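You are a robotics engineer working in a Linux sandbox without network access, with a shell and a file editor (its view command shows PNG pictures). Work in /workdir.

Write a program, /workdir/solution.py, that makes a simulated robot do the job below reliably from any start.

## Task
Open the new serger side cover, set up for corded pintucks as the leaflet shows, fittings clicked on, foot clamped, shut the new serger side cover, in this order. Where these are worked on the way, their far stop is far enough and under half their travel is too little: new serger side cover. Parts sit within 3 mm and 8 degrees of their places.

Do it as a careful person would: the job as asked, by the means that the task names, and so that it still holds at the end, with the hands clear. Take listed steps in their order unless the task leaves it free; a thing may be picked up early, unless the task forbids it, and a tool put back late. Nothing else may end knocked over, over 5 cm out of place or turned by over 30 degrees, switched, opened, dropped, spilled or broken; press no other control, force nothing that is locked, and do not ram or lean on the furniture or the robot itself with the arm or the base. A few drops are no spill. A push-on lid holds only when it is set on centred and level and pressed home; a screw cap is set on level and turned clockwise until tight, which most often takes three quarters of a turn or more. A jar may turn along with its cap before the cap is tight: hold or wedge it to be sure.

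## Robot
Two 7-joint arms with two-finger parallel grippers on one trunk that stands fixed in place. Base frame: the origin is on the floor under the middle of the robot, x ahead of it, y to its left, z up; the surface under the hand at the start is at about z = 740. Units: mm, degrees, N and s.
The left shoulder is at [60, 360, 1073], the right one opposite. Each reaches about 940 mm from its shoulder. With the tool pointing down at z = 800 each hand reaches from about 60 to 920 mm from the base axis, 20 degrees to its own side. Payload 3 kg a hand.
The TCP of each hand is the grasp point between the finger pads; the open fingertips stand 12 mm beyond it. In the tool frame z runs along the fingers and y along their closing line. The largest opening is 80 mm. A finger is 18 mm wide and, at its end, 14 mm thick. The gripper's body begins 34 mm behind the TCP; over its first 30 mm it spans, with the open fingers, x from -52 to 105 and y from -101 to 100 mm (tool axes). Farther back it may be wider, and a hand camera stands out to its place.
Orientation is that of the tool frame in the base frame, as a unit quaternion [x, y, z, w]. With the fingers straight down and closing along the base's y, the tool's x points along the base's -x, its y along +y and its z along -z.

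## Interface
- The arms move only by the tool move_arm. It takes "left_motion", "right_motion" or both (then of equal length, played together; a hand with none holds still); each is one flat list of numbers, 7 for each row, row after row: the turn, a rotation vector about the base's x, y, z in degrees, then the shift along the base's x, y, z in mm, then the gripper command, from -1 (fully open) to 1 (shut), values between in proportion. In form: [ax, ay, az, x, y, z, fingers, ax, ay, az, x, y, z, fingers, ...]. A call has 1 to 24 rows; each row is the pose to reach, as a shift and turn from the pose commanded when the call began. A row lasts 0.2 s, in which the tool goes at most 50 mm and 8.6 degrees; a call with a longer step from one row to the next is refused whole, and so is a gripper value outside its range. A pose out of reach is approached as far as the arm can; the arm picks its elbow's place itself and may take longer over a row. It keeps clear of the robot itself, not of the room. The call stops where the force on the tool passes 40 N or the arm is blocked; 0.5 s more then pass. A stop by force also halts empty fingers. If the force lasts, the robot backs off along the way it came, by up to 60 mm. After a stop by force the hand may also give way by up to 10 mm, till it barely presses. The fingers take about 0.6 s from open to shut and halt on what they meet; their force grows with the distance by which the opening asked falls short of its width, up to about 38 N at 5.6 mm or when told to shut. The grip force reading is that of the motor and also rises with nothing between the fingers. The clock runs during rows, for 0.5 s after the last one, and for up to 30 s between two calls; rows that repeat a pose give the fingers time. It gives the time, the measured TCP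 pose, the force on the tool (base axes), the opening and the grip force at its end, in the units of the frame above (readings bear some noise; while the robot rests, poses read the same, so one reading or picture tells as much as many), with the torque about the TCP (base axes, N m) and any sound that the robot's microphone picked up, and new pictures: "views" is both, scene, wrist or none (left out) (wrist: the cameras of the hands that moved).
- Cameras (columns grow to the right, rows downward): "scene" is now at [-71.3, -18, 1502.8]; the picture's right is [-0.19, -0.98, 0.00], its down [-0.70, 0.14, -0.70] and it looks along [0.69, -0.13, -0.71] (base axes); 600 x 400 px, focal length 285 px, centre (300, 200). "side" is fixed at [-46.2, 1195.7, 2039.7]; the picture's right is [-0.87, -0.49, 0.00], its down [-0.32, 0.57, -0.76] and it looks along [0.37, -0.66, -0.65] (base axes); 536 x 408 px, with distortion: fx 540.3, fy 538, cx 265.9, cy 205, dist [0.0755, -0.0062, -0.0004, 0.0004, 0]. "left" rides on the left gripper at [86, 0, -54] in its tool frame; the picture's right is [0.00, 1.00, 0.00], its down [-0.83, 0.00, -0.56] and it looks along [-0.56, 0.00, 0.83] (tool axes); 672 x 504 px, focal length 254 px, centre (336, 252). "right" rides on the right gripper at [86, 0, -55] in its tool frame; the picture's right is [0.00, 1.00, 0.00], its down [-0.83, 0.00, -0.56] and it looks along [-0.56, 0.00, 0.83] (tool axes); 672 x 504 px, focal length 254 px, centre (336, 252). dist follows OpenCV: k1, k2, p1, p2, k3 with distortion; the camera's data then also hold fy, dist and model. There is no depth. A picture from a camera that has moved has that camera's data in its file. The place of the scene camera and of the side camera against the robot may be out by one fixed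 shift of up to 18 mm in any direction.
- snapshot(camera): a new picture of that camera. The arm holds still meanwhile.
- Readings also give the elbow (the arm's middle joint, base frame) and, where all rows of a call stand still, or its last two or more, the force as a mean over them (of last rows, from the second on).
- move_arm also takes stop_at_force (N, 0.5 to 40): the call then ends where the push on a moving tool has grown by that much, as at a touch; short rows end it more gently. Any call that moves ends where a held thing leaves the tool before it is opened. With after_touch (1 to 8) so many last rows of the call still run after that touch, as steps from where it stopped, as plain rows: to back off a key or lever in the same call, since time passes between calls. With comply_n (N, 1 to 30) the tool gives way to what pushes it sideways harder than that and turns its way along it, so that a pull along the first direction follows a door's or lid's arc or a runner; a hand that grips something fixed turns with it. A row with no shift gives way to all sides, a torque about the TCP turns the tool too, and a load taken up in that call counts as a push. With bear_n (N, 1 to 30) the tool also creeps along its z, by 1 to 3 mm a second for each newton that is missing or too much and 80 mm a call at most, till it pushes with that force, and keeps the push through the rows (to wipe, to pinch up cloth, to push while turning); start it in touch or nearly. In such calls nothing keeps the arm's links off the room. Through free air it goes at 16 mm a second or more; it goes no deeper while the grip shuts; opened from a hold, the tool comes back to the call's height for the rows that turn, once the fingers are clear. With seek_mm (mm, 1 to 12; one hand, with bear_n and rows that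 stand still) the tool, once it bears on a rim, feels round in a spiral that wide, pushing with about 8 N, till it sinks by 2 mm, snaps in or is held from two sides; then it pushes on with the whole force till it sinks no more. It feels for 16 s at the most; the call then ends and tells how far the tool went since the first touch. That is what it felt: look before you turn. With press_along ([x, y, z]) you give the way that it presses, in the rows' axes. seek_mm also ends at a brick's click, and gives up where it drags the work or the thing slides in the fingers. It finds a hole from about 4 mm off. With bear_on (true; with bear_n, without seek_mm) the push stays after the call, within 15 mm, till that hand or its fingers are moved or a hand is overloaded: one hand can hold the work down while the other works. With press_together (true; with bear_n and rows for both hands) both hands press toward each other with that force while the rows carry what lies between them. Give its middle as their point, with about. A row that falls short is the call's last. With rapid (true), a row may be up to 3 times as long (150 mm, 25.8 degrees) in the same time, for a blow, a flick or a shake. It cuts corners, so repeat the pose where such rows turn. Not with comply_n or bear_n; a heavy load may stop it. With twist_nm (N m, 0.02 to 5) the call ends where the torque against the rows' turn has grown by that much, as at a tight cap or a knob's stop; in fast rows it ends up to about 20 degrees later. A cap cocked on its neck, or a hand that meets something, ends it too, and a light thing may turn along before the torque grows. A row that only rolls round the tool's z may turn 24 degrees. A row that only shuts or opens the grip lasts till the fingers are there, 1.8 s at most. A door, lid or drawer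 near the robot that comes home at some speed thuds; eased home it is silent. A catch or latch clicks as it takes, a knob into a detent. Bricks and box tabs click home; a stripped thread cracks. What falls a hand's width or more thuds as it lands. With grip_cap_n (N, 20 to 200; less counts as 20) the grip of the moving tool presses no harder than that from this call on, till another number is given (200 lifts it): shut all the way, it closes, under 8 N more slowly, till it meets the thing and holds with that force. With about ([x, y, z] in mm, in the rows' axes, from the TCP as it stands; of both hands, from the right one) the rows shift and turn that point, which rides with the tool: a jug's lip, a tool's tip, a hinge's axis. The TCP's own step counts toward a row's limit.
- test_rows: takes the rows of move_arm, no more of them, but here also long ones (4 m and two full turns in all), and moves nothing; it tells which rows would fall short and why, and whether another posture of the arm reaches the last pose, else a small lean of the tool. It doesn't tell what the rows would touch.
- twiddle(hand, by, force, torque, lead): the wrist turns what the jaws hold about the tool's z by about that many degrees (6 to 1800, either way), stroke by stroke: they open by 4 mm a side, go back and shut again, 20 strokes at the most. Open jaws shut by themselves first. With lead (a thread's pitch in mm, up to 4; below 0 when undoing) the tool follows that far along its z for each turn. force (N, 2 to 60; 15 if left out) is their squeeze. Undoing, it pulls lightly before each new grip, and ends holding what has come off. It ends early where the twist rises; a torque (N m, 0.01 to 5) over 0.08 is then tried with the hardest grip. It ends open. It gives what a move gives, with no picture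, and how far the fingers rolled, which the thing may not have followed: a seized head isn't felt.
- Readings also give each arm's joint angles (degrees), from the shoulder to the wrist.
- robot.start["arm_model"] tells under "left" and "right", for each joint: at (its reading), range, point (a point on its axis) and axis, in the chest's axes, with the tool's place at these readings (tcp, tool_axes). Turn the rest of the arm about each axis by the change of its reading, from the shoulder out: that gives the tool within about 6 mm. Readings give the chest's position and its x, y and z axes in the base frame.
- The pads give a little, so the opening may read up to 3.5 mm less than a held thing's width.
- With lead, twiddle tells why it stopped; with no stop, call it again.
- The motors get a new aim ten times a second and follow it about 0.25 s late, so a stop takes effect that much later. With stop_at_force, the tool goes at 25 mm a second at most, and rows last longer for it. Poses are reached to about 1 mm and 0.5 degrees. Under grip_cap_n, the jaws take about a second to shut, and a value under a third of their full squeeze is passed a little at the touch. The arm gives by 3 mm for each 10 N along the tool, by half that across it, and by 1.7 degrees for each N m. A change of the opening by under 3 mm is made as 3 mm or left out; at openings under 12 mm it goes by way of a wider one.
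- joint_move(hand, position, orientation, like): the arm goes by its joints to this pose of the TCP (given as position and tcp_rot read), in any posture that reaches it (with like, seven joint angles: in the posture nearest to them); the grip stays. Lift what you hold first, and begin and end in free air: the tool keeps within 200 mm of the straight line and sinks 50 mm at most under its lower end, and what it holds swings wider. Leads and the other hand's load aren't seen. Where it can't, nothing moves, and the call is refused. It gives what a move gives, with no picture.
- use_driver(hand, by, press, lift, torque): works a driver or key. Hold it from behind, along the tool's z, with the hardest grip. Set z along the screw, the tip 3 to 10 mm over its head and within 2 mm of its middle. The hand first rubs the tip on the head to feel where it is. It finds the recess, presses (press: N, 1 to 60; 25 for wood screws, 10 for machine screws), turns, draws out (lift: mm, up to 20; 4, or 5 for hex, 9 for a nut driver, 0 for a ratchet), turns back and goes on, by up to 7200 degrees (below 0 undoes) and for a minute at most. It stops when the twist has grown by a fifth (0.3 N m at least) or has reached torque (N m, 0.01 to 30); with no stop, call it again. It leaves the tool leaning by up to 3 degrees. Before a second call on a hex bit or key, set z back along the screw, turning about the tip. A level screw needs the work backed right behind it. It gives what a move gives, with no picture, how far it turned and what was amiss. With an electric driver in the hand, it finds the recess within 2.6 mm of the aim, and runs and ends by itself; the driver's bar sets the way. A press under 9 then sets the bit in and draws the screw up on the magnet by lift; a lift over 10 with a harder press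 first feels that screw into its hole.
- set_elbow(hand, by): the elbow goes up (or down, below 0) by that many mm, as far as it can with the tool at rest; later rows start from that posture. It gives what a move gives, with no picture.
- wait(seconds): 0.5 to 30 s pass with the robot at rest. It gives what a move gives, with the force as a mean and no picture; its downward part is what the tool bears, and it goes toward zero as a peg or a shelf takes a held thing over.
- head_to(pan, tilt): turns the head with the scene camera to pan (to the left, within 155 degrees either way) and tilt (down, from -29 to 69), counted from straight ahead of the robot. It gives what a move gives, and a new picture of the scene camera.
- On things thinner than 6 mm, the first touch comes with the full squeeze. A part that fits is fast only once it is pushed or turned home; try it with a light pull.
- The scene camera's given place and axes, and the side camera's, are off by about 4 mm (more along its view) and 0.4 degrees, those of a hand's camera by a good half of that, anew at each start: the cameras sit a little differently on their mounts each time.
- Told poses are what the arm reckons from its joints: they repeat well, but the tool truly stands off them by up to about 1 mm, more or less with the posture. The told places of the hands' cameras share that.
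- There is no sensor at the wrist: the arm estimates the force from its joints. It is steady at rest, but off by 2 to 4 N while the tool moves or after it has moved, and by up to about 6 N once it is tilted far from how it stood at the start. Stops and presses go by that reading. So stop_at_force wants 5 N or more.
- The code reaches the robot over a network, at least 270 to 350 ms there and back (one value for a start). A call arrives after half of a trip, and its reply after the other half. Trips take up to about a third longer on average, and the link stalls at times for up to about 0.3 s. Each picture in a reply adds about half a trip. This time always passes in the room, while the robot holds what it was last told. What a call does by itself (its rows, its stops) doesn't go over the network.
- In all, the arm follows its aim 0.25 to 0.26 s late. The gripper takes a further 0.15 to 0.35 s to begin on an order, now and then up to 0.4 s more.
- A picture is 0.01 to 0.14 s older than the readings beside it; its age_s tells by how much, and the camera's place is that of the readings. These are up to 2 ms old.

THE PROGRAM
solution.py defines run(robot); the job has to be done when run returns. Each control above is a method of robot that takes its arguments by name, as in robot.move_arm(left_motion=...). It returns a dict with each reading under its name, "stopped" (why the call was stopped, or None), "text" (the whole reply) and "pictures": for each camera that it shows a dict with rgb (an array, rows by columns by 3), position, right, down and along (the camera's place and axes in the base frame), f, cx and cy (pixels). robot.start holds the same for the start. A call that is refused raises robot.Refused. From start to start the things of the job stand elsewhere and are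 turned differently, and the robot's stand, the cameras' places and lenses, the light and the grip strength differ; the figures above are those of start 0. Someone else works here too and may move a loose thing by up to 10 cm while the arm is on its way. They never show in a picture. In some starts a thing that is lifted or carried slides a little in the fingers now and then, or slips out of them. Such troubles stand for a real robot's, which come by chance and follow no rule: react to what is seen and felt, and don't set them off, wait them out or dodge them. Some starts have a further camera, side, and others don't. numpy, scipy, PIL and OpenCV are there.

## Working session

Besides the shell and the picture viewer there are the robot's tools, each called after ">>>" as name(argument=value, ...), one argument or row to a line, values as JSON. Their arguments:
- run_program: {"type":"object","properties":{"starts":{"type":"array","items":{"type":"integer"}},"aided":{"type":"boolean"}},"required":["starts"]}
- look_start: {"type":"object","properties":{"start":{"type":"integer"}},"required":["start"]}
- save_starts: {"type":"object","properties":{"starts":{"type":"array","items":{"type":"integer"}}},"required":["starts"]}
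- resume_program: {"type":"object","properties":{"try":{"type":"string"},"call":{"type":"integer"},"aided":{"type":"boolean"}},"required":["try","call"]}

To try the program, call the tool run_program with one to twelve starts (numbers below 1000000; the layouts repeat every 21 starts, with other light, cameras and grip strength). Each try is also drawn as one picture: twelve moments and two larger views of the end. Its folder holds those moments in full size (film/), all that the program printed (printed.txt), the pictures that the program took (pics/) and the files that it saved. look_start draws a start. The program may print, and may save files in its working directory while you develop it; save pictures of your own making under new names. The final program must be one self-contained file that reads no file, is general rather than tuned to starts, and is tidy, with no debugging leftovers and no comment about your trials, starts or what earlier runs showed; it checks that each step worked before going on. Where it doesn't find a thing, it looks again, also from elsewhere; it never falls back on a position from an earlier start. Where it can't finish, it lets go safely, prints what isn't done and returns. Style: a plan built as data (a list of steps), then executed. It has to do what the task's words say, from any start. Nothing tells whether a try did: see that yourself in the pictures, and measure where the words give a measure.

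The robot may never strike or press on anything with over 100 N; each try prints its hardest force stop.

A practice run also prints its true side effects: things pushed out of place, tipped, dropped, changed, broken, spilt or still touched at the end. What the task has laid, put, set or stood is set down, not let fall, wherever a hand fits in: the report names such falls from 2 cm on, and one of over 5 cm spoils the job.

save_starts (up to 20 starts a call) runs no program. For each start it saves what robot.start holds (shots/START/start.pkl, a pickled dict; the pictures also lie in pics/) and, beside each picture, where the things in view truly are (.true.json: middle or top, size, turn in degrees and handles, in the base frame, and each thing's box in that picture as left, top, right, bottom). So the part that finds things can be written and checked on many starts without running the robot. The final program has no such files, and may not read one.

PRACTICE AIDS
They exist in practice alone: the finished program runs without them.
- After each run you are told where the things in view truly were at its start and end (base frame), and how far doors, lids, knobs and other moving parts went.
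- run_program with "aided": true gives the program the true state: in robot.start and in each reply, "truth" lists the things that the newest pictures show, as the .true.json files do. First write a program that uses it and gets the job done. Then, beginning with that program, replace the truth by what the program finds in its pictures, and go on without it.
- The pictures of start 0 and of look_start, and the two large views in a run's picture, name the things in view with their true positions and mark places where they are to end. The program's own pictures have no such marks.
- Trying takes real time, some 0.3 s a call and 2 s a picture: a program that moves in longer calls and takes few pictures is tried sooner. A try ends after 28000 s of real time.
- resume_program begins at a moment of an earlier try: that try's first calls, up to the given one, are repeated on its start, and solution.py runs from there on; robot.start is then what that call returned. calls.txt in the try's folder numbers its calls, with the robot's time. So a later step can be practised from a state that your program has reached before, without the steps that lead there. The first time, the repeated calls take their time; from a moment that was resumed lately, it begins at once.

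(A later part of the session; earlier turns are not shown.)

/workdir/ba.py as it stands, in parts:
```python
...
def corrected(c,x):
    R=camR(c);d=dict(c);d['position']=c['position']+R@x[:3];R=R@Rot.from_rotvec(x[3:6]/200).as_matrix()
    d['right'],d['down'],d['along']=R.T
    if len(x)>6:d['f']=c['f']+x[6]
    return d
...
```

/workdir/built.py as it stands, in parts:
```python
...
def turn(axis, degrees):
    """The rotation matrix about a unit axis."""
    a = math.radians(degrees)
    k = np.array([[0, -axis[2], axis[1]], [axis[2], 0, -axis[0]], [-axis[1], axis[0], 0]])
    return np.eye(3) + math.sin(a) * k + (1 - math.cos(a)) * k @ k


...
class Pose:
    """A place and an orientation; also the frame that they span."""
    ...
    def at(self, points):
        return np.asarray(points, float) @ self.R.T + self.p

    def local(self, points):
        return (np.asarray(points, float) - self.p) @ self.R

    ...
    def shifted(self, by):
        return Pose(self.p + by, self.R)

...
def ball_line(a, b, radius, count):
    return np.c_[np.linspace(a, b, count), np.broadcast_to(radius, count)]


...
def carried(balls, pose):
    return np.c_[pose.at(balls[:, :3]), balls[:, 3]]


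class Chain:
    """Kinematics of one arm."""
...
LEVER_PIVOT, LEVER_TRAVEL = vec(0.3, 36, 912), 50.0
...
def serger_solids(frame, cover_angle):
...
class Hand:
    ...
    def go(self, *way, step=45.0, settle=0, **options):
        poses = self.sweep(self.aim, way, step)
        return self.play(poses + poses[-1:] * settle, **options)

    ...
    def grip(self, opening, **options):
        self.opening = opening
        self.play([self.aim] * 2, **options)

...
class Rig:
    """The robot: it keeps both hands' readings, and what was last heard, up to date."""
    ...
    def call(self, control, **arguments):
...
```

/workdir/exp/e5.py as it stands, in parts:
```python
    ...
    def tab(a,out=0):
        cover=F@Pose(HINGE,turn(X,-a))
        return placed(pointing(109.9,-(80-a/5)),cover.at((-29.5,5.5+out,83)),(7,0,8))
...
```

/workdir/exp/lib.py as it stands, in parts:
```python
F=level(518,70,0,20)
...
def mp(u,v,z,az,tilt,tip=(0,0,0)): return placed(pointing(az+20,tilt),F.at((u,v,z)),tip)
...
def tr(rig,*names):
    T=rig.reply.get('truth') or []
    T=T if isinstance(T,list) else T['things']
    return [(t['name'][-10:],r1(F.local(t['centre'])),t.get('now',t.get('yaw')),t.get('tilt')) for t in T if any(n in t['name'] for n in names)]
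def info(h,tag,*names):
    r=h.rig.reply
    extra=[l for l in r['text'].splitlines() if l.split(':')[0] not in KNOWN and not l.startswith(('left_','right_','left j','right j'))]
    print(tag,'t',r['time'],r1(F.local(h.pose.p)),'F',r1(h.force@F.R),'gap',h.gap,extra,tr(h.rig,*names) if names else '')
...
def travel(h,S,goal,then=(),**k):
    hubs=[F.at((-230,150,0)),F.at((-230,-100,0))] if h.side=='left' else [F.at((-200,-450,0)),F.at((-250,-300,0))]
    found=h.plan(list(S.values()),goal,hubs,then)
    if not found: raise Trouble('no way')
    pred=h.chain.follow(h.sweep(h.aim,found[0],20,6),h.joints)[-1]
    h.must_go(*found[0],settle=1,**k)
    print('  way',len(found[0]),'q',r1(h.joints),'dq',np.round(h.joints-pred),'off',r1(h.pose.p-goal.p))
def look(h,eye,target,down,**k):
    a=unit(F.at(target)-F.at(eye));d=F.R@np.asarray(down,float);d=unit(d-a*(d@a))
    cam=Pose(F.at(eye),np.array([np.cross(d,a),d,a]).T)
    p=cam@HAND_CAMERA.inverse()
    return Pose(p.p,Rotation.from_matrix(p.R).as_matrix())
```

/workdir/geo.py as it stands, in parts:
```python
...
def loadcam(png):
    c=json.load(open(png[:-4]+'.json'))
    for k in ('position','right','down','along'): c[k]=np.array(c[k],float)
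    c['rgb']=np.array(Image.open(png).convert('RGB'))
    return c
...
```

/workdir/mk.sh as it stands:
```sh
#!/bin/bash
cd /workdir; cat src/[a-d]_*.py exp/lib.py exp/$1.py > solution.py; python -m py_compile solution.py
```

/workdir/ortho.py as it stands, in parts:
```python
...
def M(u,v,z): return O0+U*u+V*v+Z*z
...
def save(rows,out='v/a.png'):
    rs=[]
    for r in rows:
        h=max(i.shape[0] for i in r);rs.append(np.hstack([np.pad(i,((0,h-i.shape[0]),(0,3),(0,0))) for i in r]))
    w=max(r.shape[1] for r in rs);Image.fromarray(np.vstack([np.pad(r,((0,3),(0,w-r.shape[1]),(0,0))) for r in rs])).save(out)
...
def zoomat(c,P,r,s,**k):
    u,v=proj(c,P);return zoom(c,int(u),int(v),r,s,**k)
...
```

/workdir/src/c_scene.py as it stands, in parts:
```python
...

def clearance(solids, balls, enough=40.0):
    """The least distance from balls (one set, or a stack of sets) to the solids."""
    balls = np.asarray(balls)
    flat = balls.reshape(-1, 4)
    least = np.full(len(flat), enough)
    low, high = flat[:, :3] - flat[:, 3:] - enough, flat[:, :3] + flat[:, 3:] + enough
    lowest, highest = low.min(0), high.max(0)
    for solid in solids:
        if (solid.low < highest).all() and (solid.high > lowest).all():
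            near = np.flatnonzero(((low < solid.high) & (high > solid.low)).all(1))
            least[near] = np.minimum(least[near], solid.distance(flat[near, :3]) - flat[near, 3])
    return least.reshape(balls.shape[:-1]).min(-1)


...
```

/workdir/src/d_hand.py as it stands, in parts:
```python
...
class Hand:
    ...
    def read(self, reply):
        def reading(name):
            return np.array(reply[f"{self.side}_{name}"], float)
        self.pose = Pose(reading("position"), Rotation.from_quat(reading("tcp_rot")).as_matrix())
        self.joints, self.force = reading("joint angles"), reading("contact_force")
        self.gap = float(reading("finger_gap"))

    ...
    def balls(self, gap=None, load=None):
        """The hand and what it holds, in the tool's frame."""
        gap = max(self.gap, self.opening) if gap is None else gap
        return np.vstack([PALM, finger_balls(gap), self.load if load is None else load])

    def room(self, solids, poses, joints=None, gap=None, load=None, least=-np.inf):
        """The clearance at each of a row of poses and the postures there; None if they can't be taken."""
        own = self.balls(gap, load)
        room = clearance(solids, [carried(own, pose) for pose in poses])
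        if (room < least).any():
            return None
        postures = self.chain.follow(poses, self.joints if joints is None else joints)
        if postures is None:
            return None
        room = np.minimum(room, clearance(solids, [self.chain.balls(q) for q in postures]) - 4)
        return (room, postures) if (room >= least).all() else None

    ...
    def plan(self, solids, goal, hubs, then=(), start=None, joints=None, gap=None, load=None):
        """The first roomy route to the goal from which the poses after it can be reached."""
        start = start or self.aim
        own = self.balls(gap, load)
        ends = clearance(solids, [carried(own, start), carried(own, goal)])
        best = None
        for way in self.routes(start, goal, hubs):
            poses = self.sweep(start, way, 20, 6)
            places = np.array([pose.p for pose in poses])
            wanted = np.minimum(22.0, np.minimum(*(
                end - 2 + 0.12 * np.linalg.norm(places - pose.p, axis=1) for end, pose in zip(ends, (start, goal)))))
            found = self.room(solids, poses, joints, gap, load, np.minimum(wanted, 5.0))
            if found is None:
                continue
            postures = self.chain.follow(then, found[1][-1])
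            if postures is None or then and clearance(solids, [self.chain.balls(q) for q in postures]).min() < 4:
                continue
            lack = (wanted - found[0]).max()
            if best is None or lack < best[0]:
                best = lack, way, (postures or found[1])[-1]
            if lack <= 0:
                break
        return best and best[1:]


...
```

View /workdir/v/a.png

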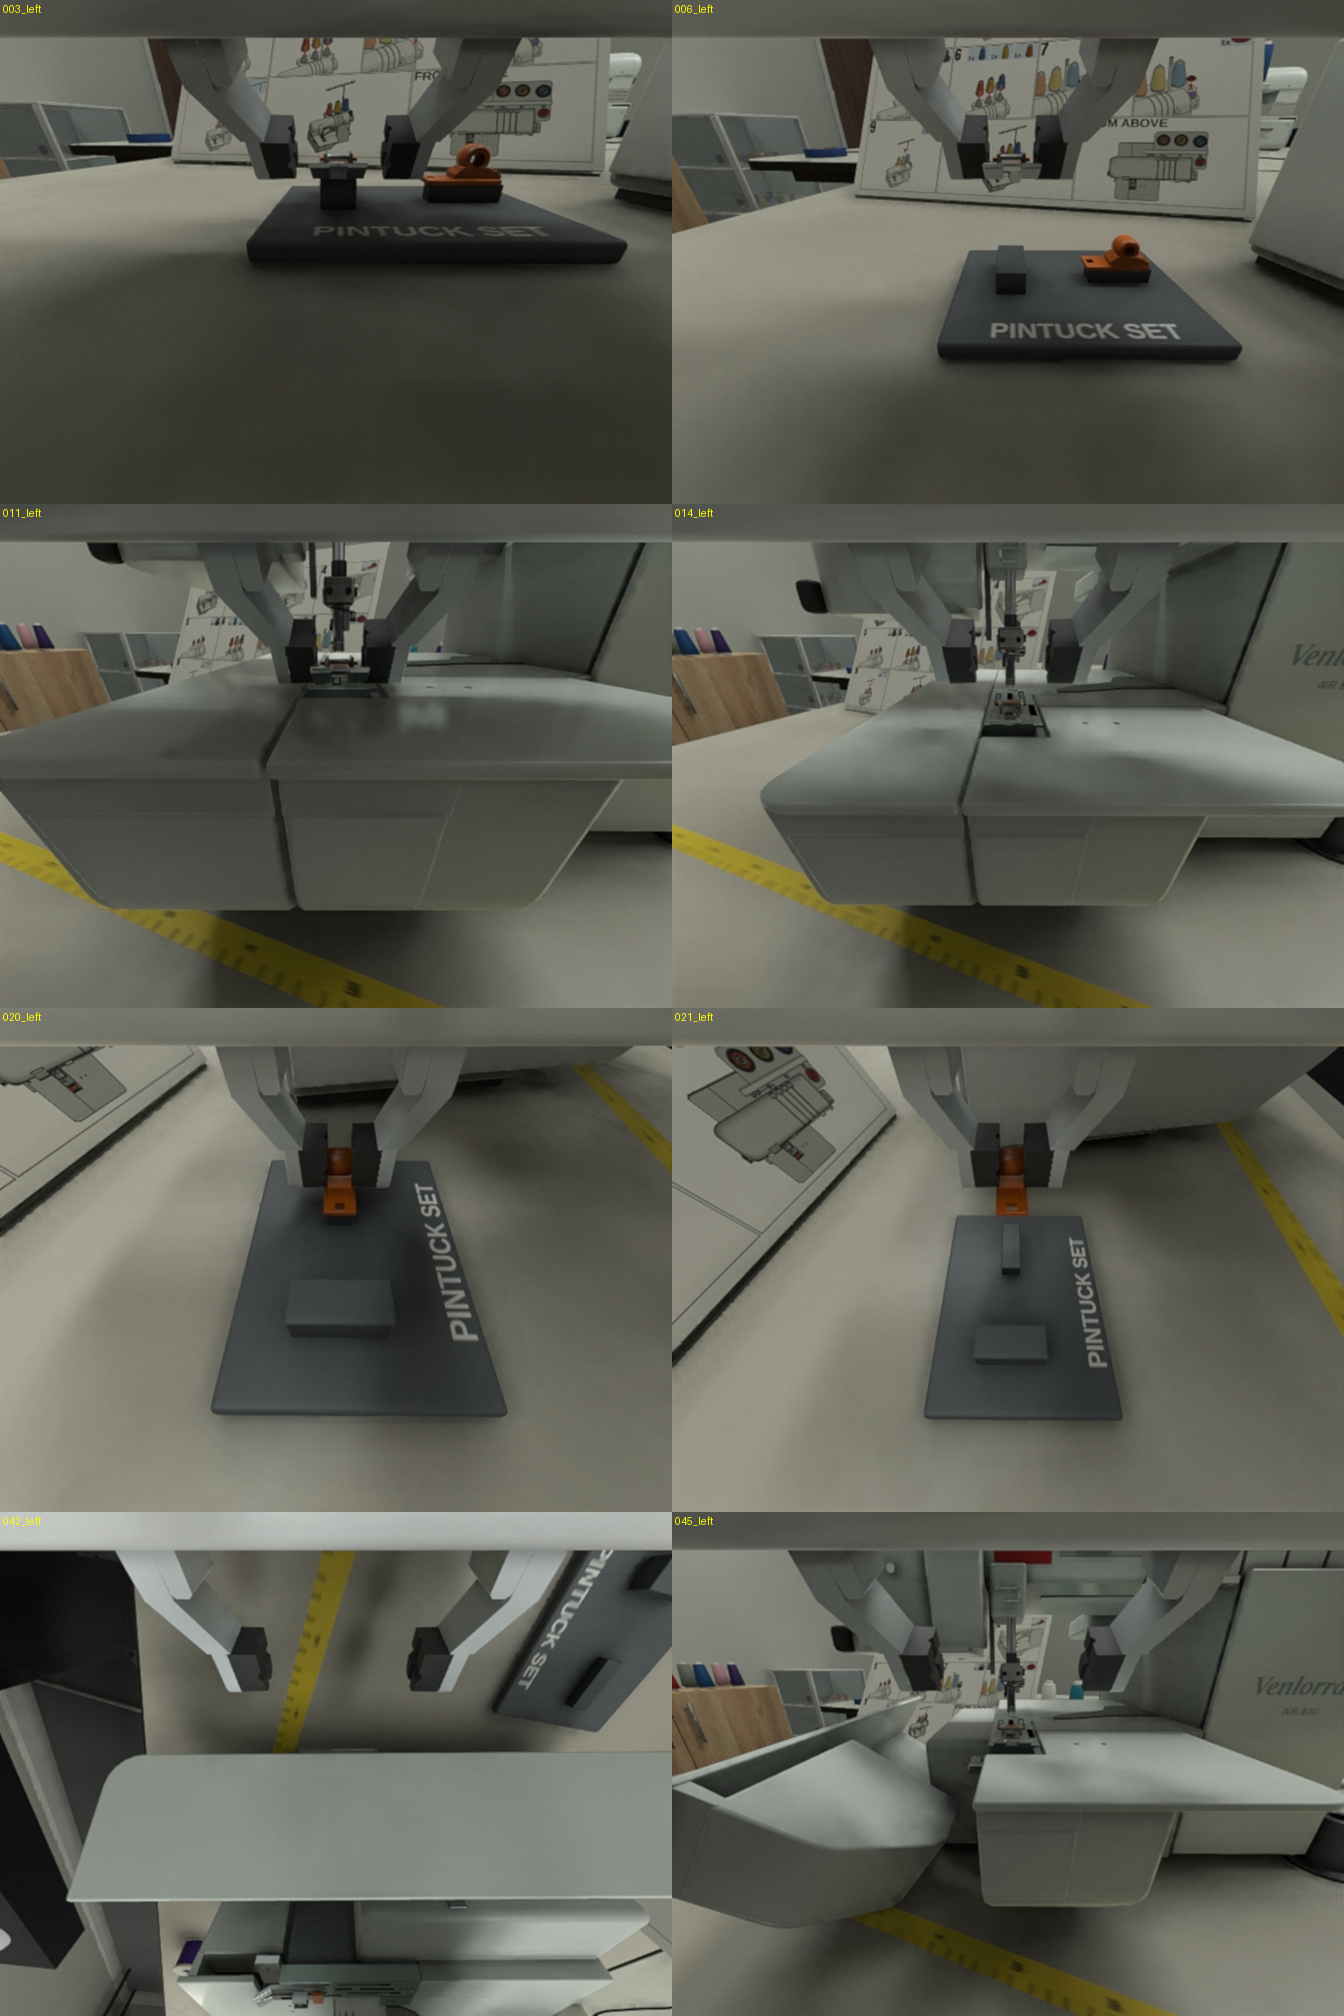

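```bash
cd /workdir && cat > exp/e6.py <<'E'


def run(robot):
    rig=Rig(robot);L=rig.left;R=rig.right
    S=serger_solids(F,55)
    LOW=(9,0,12)
    # right camera watches
    travel(R,S,look(R,(-130,-230,1020),(-40,-70,860),(0,0,1)),views='wrist')
    def toe(u,z=0): return mp(u-16,-70.3,854.8+z,0,48,LOW)
    L.opening=30
    travel(L,S,toe(-60.8,20).shifted(-15*U))
    L.go(toe(-60.8,4),step=8)
    L.go(toe(-60.8,-4),step=1,stop_at_force=6);info(L,'touch','foot')
    z=F.local(L.pose.at(LOW))[2]-854+0.3;print('z',z)
    L.go(toe(-60.8,z),settle=1)
    L.grip(0,views='wrist');info(L,'grip','foot')
    for u in (-50,-42,-36,-33,-31,-29,-27,-25):
        ok=L.go(toe(u,z),step=1,stop_at_force=20,settle=2);info(L,f'push {u}')
        rig.call('snapshot',camera='right');print(tr(rig,'tuck foot'))
        if not ok:break
    print(rig.reply['text'])
E
./mk.sh e6
```

```text
(no output)
```

>>> resume_program(
  try="007_start0",
  call=34,
  aided=true,
)

```text
start 0: the program ran to its end; ended at 134 s after 22 calls; force stops 0; side effects: tuck foot is still touched; picture: runs/008_start0/film.png
truly, at the start (base frame, mm): new serger side cover middle [479.0, 31.0, 809.0], turned to -0.0 degrees (shut 0.0, open 55.0); corded tuck foot middle [593.0, 250.0, 764.0], turned -81.0 degrees; cone holder middle [605.0, -250.0, 762.0], turned -110.0 degrees; serger cone middle [760.0, -444.0, 796.0], turned -95.0 degrees; cone holder middle [587.0, -406.0, 762.0], turned -95.0 degrees; serger cone middle [675.0, -543.0, 796.0], turned -88.0 degrees; cone holder middle [547.0, -521.0, 762.0], turned -95.0 degrees; serger cone middle [663.0, -399.0, 796.0], turned -106.0 degrees; cord reel middle [394.0, -301.0, 758.0], turned -106.0 degrees; pintuck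 guide middle [605.0, 200.0, 763.0], turned -81.0 degrees; reel cap middle [512.0, -310.0, 746.0], turned -103.0 degrees; thread bar middle [830.0, -279.0, 840.0], turned -177.0 degrees; new serger stitch length dial middle [622.0, -233.0, 962.0], turned to 90.0 degrees (shut 0.0, open 180.0); new serger hem selector middle [571.0, -182.0, 964.0], slid to -0.0 (shut 0.0, open 14.0); new serger presser foot lever middle [491.0, 98.0, 912.0], turned to 0.0 degrees (shut 0.0, open 50.0); new serger speed slider middle [526.0, -50.0, 959.0], slid to 0.0 (shut 0.0, open 20.0)
truly, at the end (base frame, mm): new serger side cover middle [461.0, 79.0, 806.0], turned to 55.0 degrees (shut 0.0, open 55.0); corded tuck foot middle [518.0, -5.0, 859.0], turned -71.0 degrees; cone holder middle [605.0, -250.0, 762.0], turned -110.0 degrees; serger cone middle [760.0, -444.0, 796.0], turned -95.0 degrees; cone holder middle [587.0, -406.0, 762.0], turned -95.0 degrees; serger cone middle [675.0, -543.0, 796.0], turned -88.0 degrees; cone holder middle [547.0, -521.0, 762.0], turned -95.0 degrees; serger cone middle [663.0, -399.0, 796.0], turned -106.0 degrees; cord reel middle [394.0, -301.0, 758.0], turned -106.0 degrees; pintuck guide middle [420.0, 315.0, 747.0], turned -90.0 degrees; reel cap middle [512.0, -310.0, 746.0], turned -103.0 degrees; thread bar middle [830.0, -279.0, 840.0], turned -177.0 degrees; new serger needle bar middle [515.0, -6.0, 891.0], slid to -0.0 (shut 0.0, open 14.0); new serger presser bar middle [550.0, 7.0, 898.0], slid to 0.0 (shut 0.0, open 7.0); new serger foot release button middle [565.0, 12.0, 882.0], slid to -0.0 (shut 0.0, open 3.0); new serger looper cover middle [482.0, -58.0, 810.0], turned to -0.0 degrees (shut 0.0, open 80.0)
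truly, parts that move: new serger side cover turns from 0 (shut) to 55 (open) degrees: -0 at the start, -0 to 55 on the way, 55 at the end; new serger stitch length dial turns from 0 (shut) to 180 (open) degrees: 90 at the start, 90 to 90 on the way, 90 at the end; new serger hem selector slides from 0 (shut) to 14 (open) mm: -0 at the start, -0 to -0 on the way, -0 at the end; new serger presser foot lever turns from 0 (shut) to 50 (open) degrees: 0 at the start, 0 to 0 on the way, 0 at the end; new serger speed slider slides from 0 (shut) to 20 (open) mm: 0 at the start, 0 to 0 on the way, 0 at the end; new serger presser bar slides from 0 (shut) to 7 (open) mm: 0 at the start, 0 to 0 on the way, 0 at the end; new serger needle bar slides from 0 (shut) to 14 (open) mm: -0 at the start, -0 to -0 on the way, -0 at the end; new serger feed dog slides from 0 (shut) to 5 (open) mm: 0 at the start, 0 to 0 on the way, 0 at the end
  way 1 q [23.7, -6.8, 4.1, 139.8, 16.7, 38.9, -59.4] dq [-2. -2. -0.  0. -3.  2.  6.] off [4.0, -17.2, 14.4]
  way 1 q [-52.1, -56.1, 109.3, 135.4, 11.1, 18.7, 79.1] dq [ 0. -0.  0. -0.  0.  0. -0.] off [-0.2, -0.5, 0.6]
touch t 108.2 [-80.1, -70.7, 869.9] F [1.2, 0.2, 0.5] gap 29.6 ["stopped in row 7 (left hand): the force on the tool changed by as much as was asked; the commanded pose now lies on the row's line, as far along as the tool got"] [(' tuck foot', [-60.8, -70.5, 859.0], -70.0, 0)]
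z 1.486587134128672
grip t 111.2 [-79.7, -69.9, 871.0] F [1.4, 0.3, 0.0] gap 18.2 [] [(' tuck foot', [-60.8, -70.5, 859.0], -71.0, 0)]
push -50 t 114.9 [-68.8, -70.5, 871.1] F [0.9, -1.0, -0.1] gap 18.2 [] 
[(' tuck foot', [-50.3, -71.1, 859.0], -71.0, 0)]
push -42 t 118.4 [-60.8, -70.2, 871.1] F [0.9, 0.4, 0.2] gap 18.2 [] 
[(' tuck foot', [-41.5, -70.0, 859.0], -71.0, 0)]
push -36 t 121.5 [-55.0, -70.2, 871.3] F [1.2, -0.4, 0.0] gap 18.2 [] 
[(' tuck foot', [-36.4, -70.8, 859.0], -71.0, 0)]
push -33 t 124.1 [-51.8, -70.4, 871.1] F [2.2, -0.6, -0.9] gap 18.2 [] 
[(' tuck foot', [-33.3, -70.9, 859.0], -71.0, 0)]
push -31 t 126.3 [-50.1, -70.0, 871.2] F [2.2, 0.0, -0.8] gap 18.2 [] 
[(' tuck foot', [-31.0, -70.6, 859.0], -71.0, 0)]
push -29 t 128.5 [-47.7, -70.1, 871.2] F [1.3, 0.1, -1.0] gap 18.2 [] 
[(' tuck foot', [-28.8, -70.4, 859.0], -71.0, 0)]
push -27 t 130.8 [-45.7, -70.2, 871.0] F [1.5, -0.2, -0.3] gap 18.2 [] 
[(' tuck foot', [-26.6, -70.1, 859.0], -71.0, 0)]
push -25 t 132.9 [-44.1, -70.2, 871.3] F [1.7, -0.4, -0.2] gap 18.2 [] 
[(' tuck foot', [-25.7, -70.5, 859.0], -71.0, 0)]
taken
```

```bash
cd /workdir && ls runs/008_start0/pics/*.png | xargs -n1 basename | tr '\n' ' '; tail -3 runs/008_start0/calls.txt; python -c "
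from ortho import *
fs=sorted(glob.glob('runs/008_start0/pics/*_right.png'))
cs=[corrected(loadcam(f),np.load('cal0_right.npy')) for f in (fs[-8],fs[-4],fs[-1])]
save([[cs[-1]['rgb'][::-1,::-1]],[zoomat(c,M(-20,-70,862),50,5,step=1000) for c in cs]])
"
```

```text
049_left.png 050_right.png 057_left.png 060_right.png 062_right.png 065_right.png 067_right.png 069_right.png 072_right.png 074_right.png 076_right.png 54 131.1 s snapshot
55 132.9 s move_arm
56 133.3 s snapshot
```

View /workdir/v/a.png

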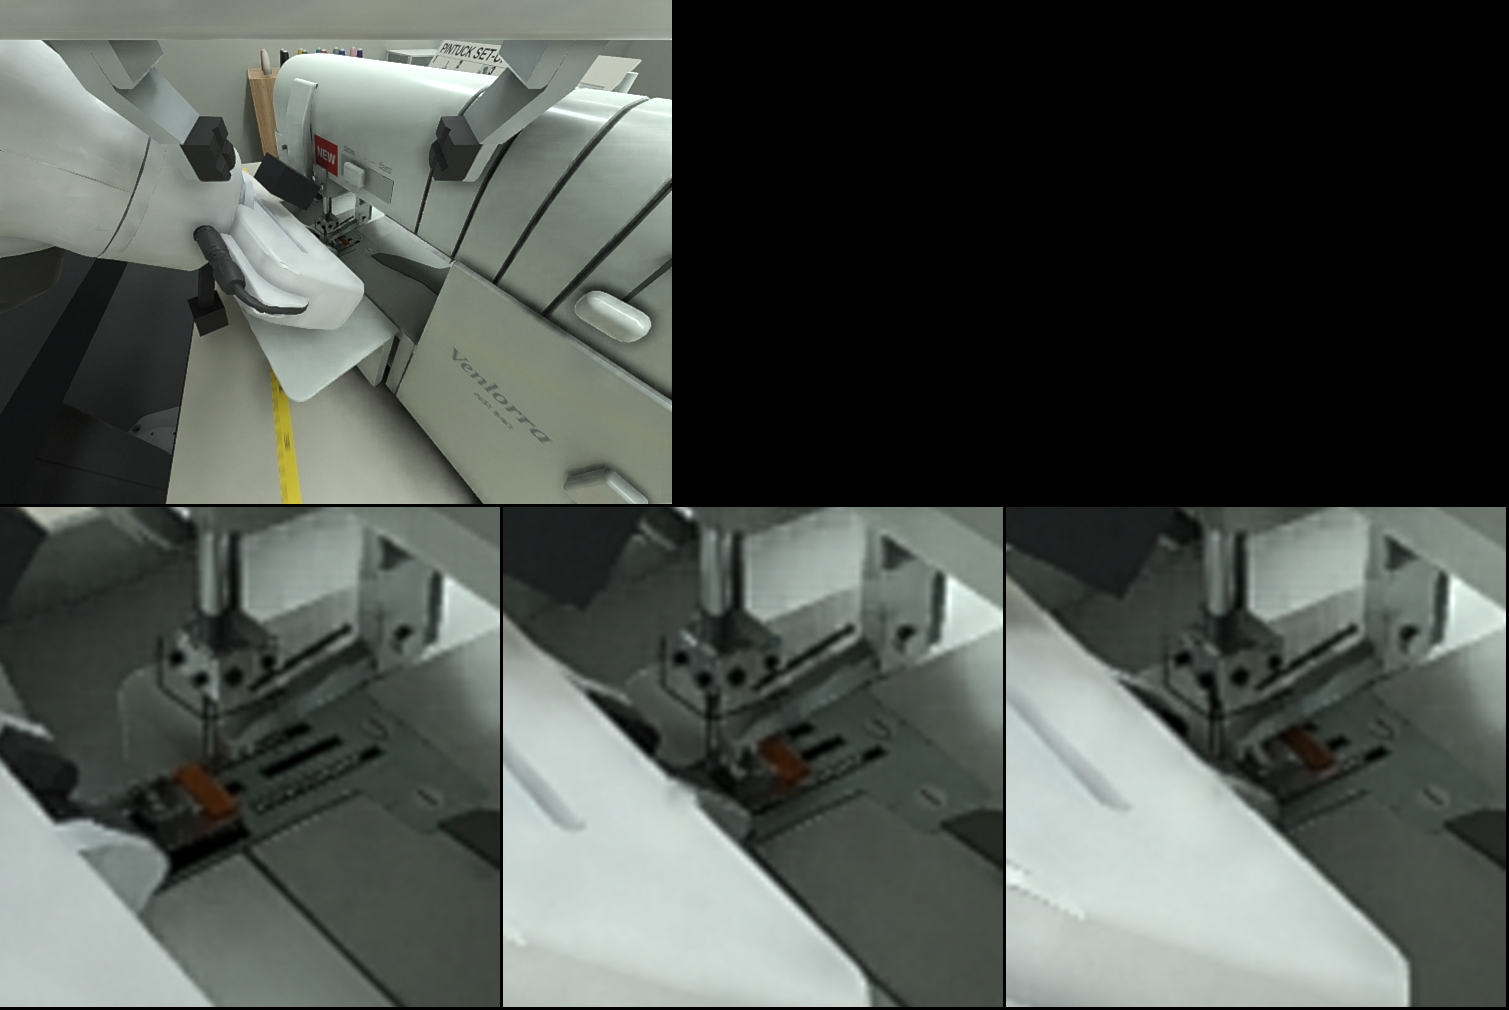

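```bash
cd /workdir && cat > exp/e7.py <<'E'


def run(robot):
    rig=Rig(robot);L=rig.left;R=rig.right
    S=serger_solids(F,55)
    LOW=(9,0,12)
    L.opening=0
    L.go(L.aim.shifted(-4*U),step=1,settle=2)
    L.grip(28);L.go(L.aim.shifted(-25*U+15*Z),step=8,settle=1,views='wrist');info(L,'off','tuck foot')
    rig.call('snapshot',camera='right');print(tr(rig,'tuck foot'))
    L.opening=0
    def knob(a,up=0):
        k=Pose(LEVER_PIVOT,turn(Y,-a)).at((-23,0,0))
        return mp(k[0]-10,33.5,k[2]+8+up,89.9,-78,(-9,0,12)).shifted(3.7*V)
    travel(L,S,knob(0,12).shifted(30*V),views='wrist');info(L,'before','lever','tuck foot')
    L.go(knob(0,6),step=6,stop_at_force=8,views='wrist');info(L,'over','lever','tuck foot')
    for a in (0,10,20,30,40,50,60):
        ok=L.go(knob(a),step=1.5,stop_at_force=25,settle=1,views='wrist');info(L,f'lever {a}','lever')
        rig.call('snapshot',camera='right');print(tr(rig,'tuck foot','presser bar'))
        if not ok:break
    L.go(L.aim.shifted(5*Z),L.aim.shifted(8*Z+40*V),step=8,views='wrist');info(L,'off','lever')
    rig.call('snapshot',camera='right');print(tr(rig,'tuck foot','presser bar'))
E
./mk.sh e7
```

```text
(no output)
```

>>> resume_program(
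  try="008_start0",
  call=55,
  aided=true,
)

```text
start 0: the program crashed; ended at 143 s after 5 calls; force stops 1, the hardest at 61 N; side effects: none; picture: runs/009_start0/film.png
truly, at the start (base frame, mm): new serger side cover middle [479.0, 31.0, 809.0], turned to -0.0 degrees (shut 0.0, open 55.0); corded tuck foot middle [593.0, 250.0, 764.0], turned -81.0 degrees; cone holder middle [605.0, -250.0, 762.0], turned -110.0 degrees; serger cone middle [760.0, -444.0, 796.0], turned -95.0 degrees; cone holder middle [587.0, -406.0, 762.0], turned -95.0 degrees; serger cone middle [675.0, -543.0, 796.0], turned -88.0 degrees; cone holder middle [547.0, -521.0, 762.0], turned -95.0 degrees; serger cone middle [663.0, -399.0, 796.0], turned -106.0 degrees; cord reel middle [394.0, -301.0, 758.0], turned -106.0 degrees; pintuck guide middle [605.0, 200.0, 763.0], turned -81.0 degrees; reel cap middle [512.0, -310.0, 746.0], turned -103.0 degrees; thread bar middle [830.0, -279.0, 840.0], turned -177.0 degrees; new serger stitch length dial middle [622.0, -233.0, 962.0], turned to 90.0 degrees (shut 0.0, open 180.0); new serger hem selector middle [571.0, -182.0, 964.0], slid to -0.0 (shut 0.0, open 14.0); new serger presser foot lever middle [491.0, 98.0, 912.0], turned to 0.0 degrees (shut 0.0, open 50.0); new serger speed slider middle [526.0, -50.0, 959.0], slid to 0.0 (shut 0.0, open 20.0)
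truly, at the end (base frame, mm): new serger side cover middle [461.0, 79.0, 806.0], turned to 55.0 degrees (shut 0.0, open 55.0); corded tuck foot middle [515.0, -6.0, 859.0], turned -71.0 degrees; cone holder middle [605.0, -250.0, 762.0], turned -110.0 degrees; serger cone middle [760.0, -444.0, 796.0], turned -95.0 degrees; cone holder middle [587.0, -406.0, 762.0], turned -95.0 degrees; serger cone middle [675.0, -543.0, 796.0], turned -88.0 degrees; cone holder middle [547.0, -521.0, 762.0], turned -95.0 degrees; serger cone middle [663.0, -399.0, 796.0], turned -106.0 degrees; cord reel middle [394.0, -301.0, 758.0], turned -106.0 degrees; pintuck guide middle [420.0, 315.0, 747.0], turned -90.0 degrees; reel cap middle [512.0, -310.0, 746.0], turned -103.0 degrees; thread bar middle [830.0, -279.0, 840.0], turned -177.0 degrees; new serger speed slider middle [526.0, -50.0, 959.0], slid to 0.0 (shut 0.0, open 20.0); new serger needle bar middle [515.0, -6.0, 891.0], slid to -0.0 (shut 0.0, open 14.0); new serger presser bar middle [550.0, 7.0, 898.0], slid to 0.0 (shut 0.0, open 7.0); new serger hem selector middle [571.0, -182.0, 964.0], slid to -0.0 (shut 0.0, open 14.0)
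truly, parts that move: new serger side cover turns from 0 (shut) to 55 (open) degrees: -0 at the start, -0 to 55 on the way, 55 at the end; new serger stitch length dial turns from 0 (shut) to 180 (open) degrees: 90 at the start, 90 to 90 on the way, 90 at the end; new serger hem selector slides from 0 (shut) to 14 (open) mm: -0 at the start, -0 to -0 on the way, -0 at the end; new serger presser foot lever turns from 0 (shut) to 50 (open) degrees: 0 at the start, 0 to 0 on the way, 0 at the end; new serger speed slider slides from 0 (shut) to 20 (open) mm: 0 at the start, 0 to 0 on the way, 0 at the end; new serger needle bar slides from 0 (shut) to 14 (open) mm: -0 at the start, -0 to -0 on the way, -0 at the end; new serger feed dog slides from 0 (shut) to 5 (open) mm: 0 at the start, 0 to 0 on the way, 0 at the end; new serger looper cover turns from 0 (shut) to 80 (open) degrees: 0 at the start, 0 to 0 on the way, -0 at the end
off t 138.7 [-73.0, -70.8, 885.8] F [2.8, 0.5, -1.4] gap 28.1 [] [(' tuck foot', [-28.8, -70.4, 859.0], -71.0, 0)]
[(' tuck foot', [-28.8, -70.4, 859.0], -71.0, 0)]
Traceback (most recent call last):
  File "solution.py", line 496, in run
    travel(L,S,knob(0,12).shifted(30*V),views='wrist');info(L,'before','lever','tuck foot')
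    ~~~~~~^^^^^^^^^^^^^^^^^^^^^^^^^^^^^^^^^^^^^^^^^^^^
  File "solution.py", line 475, in travel
    h.must_go(*found[0],settle=1,**k)
    ~~~~~~~~~^^^^^^^^^^^^^^^^^^^^^^^^
  File "solution.py", line 387, in must_go
    raise Trouble(f"the {self.side} hand was stopped: {self.rig.reply['stopped']}")
<run_path>.Trouble: the left hand was stopped: stopped in row 3 (right hand): the force on the tool passed its limit at 61 N (the readings are from after the stop) (hand on the other arm); the commanded pose is now the measured one
```

```bash
cd /workdir
python - <<'E'
s=open('/workdir/src/c_scene.py').read()
s=s.replace('''def clearance(''','''class Balls:
    """A body made of balls."""

    def __init__(self, balls):
        self.balls = balls
        self.low, self.high = (balls[:, :3] - balls[:, 3:]).min(0), (balls[:, :3] + balls[:, 3:]).max(0)

    def distance(self, points):
        return (np.linalg.norm(points[:, None] - self.balls[:, :3], axis=-1) - self.balls[:, 3]).min(1)


def clearance(''')
open('/workdir/src/c_scene.py','w').write(s)
s=open('/workdir/src/d_hand.py').read()
s=s.replace('''    def room(self''','''    def bulk(self):
        """The whole arm as something for the other one to keep away from."""
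        hand = np.vstack([ball_line((0, -70, -55), (0, 70, -55), 62, 3), [(0, 0, -15, 55), (80, 0, -65, 48)],
                          ball_line((0, 0, -130), (0, 0, -230), 75, 3)])
        return Balls(np.vstack([carried(hand, self.pose), self.chain.balls(self.joints) + (0, 0, 0, 20)]))

    def room(self''')
open('/workdir/src/d_hand.py','w').write(s)
s=open('/workdir/exp/lib.py').read()
s=s.replace("list(S.values())","list(S.values())+[(h.rig.left if h.side=='right' else h.rig.right).bulk()]")
open('/workdir/exp/lib.py','w').write(s)
s=open('/workdir/exp/e7.py').read()
s=s.replace("    L.opening=0\n    def knob","    R.go(R.aim.shifted(-150*V+50*Z))\n    L.opening=0\n    def knob")
s=s.replace("    for a in (0,10","    travel(R,S,look(R,(-150,-190,940),(-30,-70,860),(0,0,1)),views='wrist')\n    for a in (0,10")
open('/workdir/exp/e7.py','w').write(s)
E
./mk.sh e7
```

```text
(no output)
```

>>> resume_program(
  try="008_start0",
  call=55,
  aided=true,
)

```text
start 0: the program crashed; ended at 155 s after 9 calls; force stops 1, the hardest at 78 N; side effects: none; picture: runs/010_start0/film.png
truly, at the start (base frame, mm): new serger side cover middle [479.0, 31.0, 809.0], turned to -0.0 degrees (shut 0.0, open 55.0); corded tuck foot middle [593.0, 250.0, 764.0], turned -81.0 degrees; cone holder middle [605.0, -250.0, 762.0], turned -110.0 degrees; serger cone middle [760.0, -444.0, 796.0], turned -95.0 degrees; cone holder middle [587.0, -406.0, 762.0], turned -95.0 degrees; serger cone middle [675.0, -543.0, 796.0], turned -88.0 degrees; cone holder middle [547.0, -521.0, 762.0], turned -95.0 degrees; serger cone middle [663.0, -399.0, 796.0], turned -106.0 degrees; cord reel middle [394.0, -301.0, 758.0], turned -106.0 degrees; pintuck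 guide middle [605.0, 200.0, 763.0], turned -81.0 degrees; reel cap middle [512.0, -310.0, 746.0], turned -103.0 degrees; thread bar middle [830.0, -279.0, 840.0], turned -177.0 degrees; new serger stitch length dial middle [622.0, -233.0, 962.0], turned to 90.0 degrees (shut 0.0, open 180.0); new serger hem selector middle [571.0, -182.0, 964.0], slid to -0.0 (shut 0.0, open 14.0); new serger presser foot lever middle [491.0, 98.0, 912.0], turned to 0.0 degrees (shut 0.0, open 50.0); new serger speed slider middle [526.0, -50.0, 959.0], slid to 0.0 (shut 0.0, open 20.0)
truly, at the end (base frame, mm): new serger side cover middle [461.0, 79.0, 806.0], turned to 55.0 degrees (shut 0.0, open 55.0); corded tuck foot middle [515.0, -6.0, 859.0], turned -71.0 degrees; cone holder middle [605.0, -250.0, 762.0], turned -110.0 degrees; serger cone middle [760.0, -444.0, 796.0], turned -95.0 degrees; cone holder middle [587.0, -406.0, 762.0], turned -95.0 degrees; serger cone middle [675.0, -543.0, 796.0], turned -88.0 degrees; cone holder middle [547.0, -521.0, 762.0], turned -95.0 degrees; serger cone middle [663.0, -399.0, 796.0], turned -106.0 degrees; cord reel middle [394.0, -301.0, 758.0], turned -106.0 degrees; pintuck guide middle [420.0, 315.0, 747.0], turned -90.0 degrees; reel cap middle [512.0, -310.0, 746.0], turned -103.0 degrees; thread bar middle [830.0, -279.0, 840.0], turned -177.0 degrees; new serger presser foot lever middle [491.0, 98.0, 912.0], turned to 0.0 degrees (shut 0.0, open 50.0); new serger speed slider middle [526.0, -50.0, 959.0], slid to 0.0 (shut 0.0, open 20.0); new serger hem selector middle [571.0, -182.0, 964.0], slid to -0.0 (shut 0.0, open 14.0); new serger needle bar middle [515.0, -6.0, 891.0], slid to -0.0 (shut 0.0, open 14.0)
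truly, parts that move: new serger side cover turns from 0 (shut) to 55 (open) degrees: -0 at the start, -0 to 55 on the way, 55 at the end; new serger stitch length dial turns from 0 (shut) to 180 (open) degrees: 90 at the start, 90 to 90 on the way, 90 at the end; new serger hem selector slides from 0 (shut) to 14 (open) mm: -0 at the start, -0 to -0 on the way, -0 at the end; new serger presser foot lever turns from 0 (shut) to 50 (open) degrees: 0 at the start, 0 to 0 on the way, 0 at the end; new serger speed slider slides from 0 (shut) to 20 (open) mm: 0 at the start, 0 to 0 on the way, 0 at the end; new serger needle bar slides from 0 (shut) to 14 (open) mm: -0 at the start, -0 to -0 on the way, -0 at the end; new serger presser bar slides from 0 (shut) to 7 (open) mm: 0 at the start, 0 to 0 on the way, 0 at the end; new serger foot release button slides from 0 (shut) to 3 (open) mm: -0 at the start, -0 to -0 on the way, -0 at the end
off t 138.4 [-73.1, -70.4, 885.7] F [2.0, -1.0, -1.1] gap 28.1 [] [(' tuck foot', [-28.8, -70.4, 859.0], -71.0, 0)]
[(' tuck foot', [-28.8, -70.4, 859.0], -71.0, 0)]
  way 3 q [-30.8, 1.4, 42.9, 155.6, 114.8, 65.6, 21.3] dq [ 2. -0. -2. -0. -0. -0.  0.] off [0.8, -0.2, -0.1]
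before t 150.1 [-32.0, 76.6, 943.2] F [0.9, -0.0, 1.6] gap 0.0 [] [(' tuck foot', [-28.8, -70.4, 859.0], -71.0, 0), ('foot lever', [-15.8, 35.5, 912.0], 0.0, None)]
over t 152.3 [-32.3, 46.6, 937.3] F [0.8, -0.5, 1.2] gap 0.0 [] [(' tuck foot', [-28.8, -70.4, 859.0], -71.0, 0), ('foot lever', [-15.8, 35.5, 912.0], 0.0, None)]
Traceback (most recent call last):
  File "solution.py", line 516, in run
    travel(R,S,look(R,(-150,-190,940),(-30,-70,860),(0,0,1)),views='wrist')
    ~~~~~~^^^^^^^^^^^^^^^^^^^^^^^^^^^^^^^^^^^^^^^^^^^^^^^^^^^^^^^^^^^^^^^^^
  File "solution.py", line 492, in travel
    h.must_go(*found[0],settle=1,**k)
    ~~~~~~~~~^^^^^^^^^^^^^^^^^^^^^^^^
  File "solution.py", line 404, in must_go
    raise Trouble(f"the {self.side} hand was stopped: {self.rig.reply['stopped']}")
<run_path>.Trouble: the right hand was stopped: stopped in row 6 (right hand): the force on the tool passed its limit at 78 N (the readings are from after the stop); the commanded pose is now the measured one
```

```bash
cd /workdir && ls runs/010_start0/film runs/010_start0
```

```text
runs/010_start0:
calls.txt
film
film.png
pics
printed.txt
solution.py

runs/010_start0/film:
00_131s.png
01_131s.png
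02_138s.png
03_138s.png
04_138s.png
05_138s.png
06_148s.png
07_148s.png
08_148s.png
09_148s.png
10_155s.png
11_155s.png
```

View /workdir/runs/010_start0/film.png

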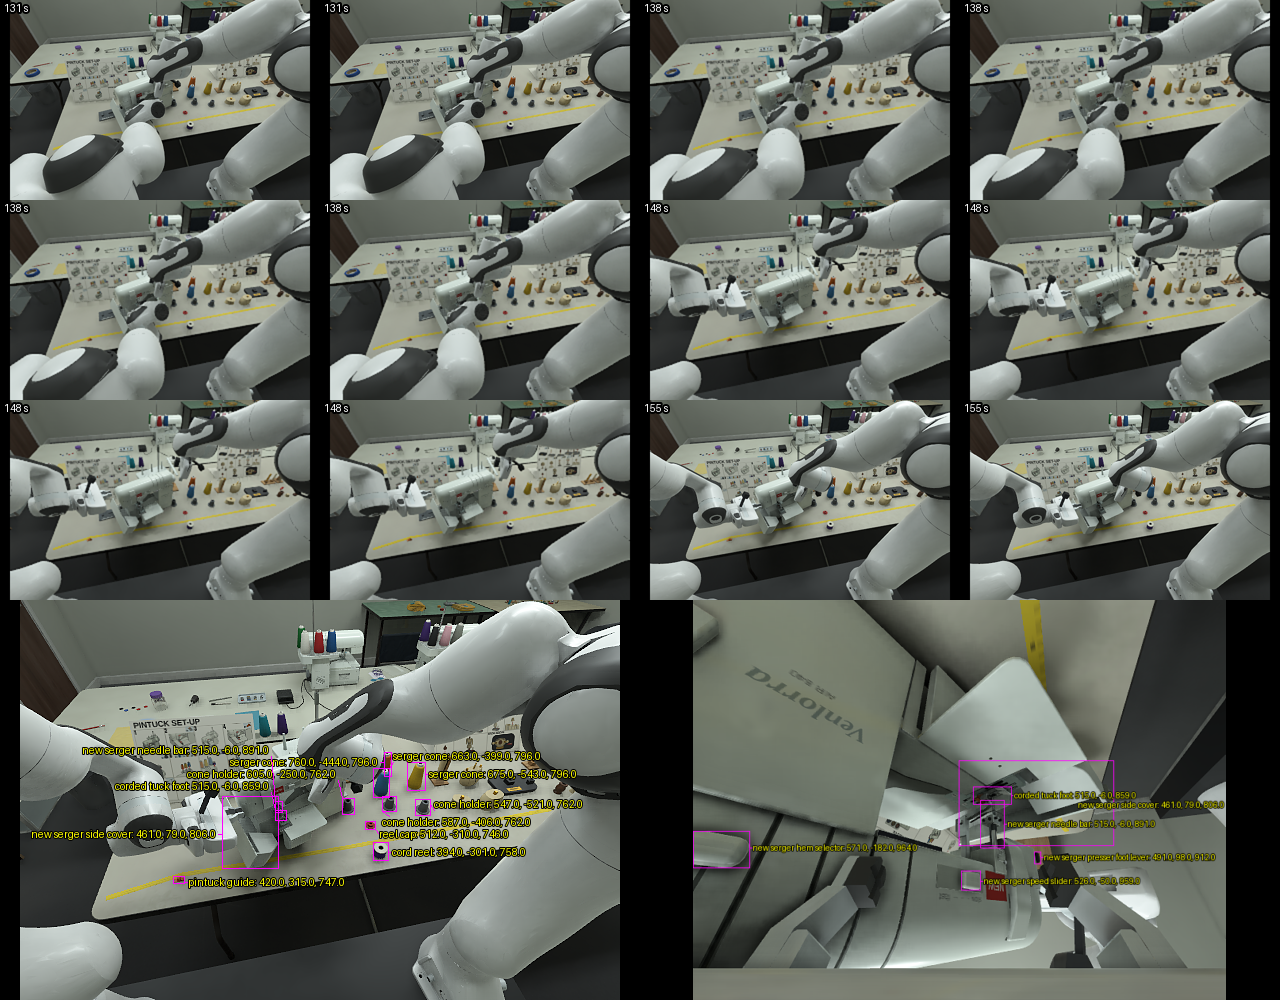

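```bash
cd /workdir && python - <<'E'
s=open('/workdir/src/d_hand.py').read()
s=s.replace('''        best = None
        for way in self.routes''','''        if ends[1] < 2:
            return None
        best = None
        for way in self.routes''')
open('/workdir/src/d_hand.py','w').write(s)
s=open('/workdir/exp/e7.py').read()
s=s.replace("(-150,-190,940)","(-200,-130,930)")
open('/workdir/exp/e7.py','w').write(s)
E
./mk.sh e7
```

```text
(no output)
```

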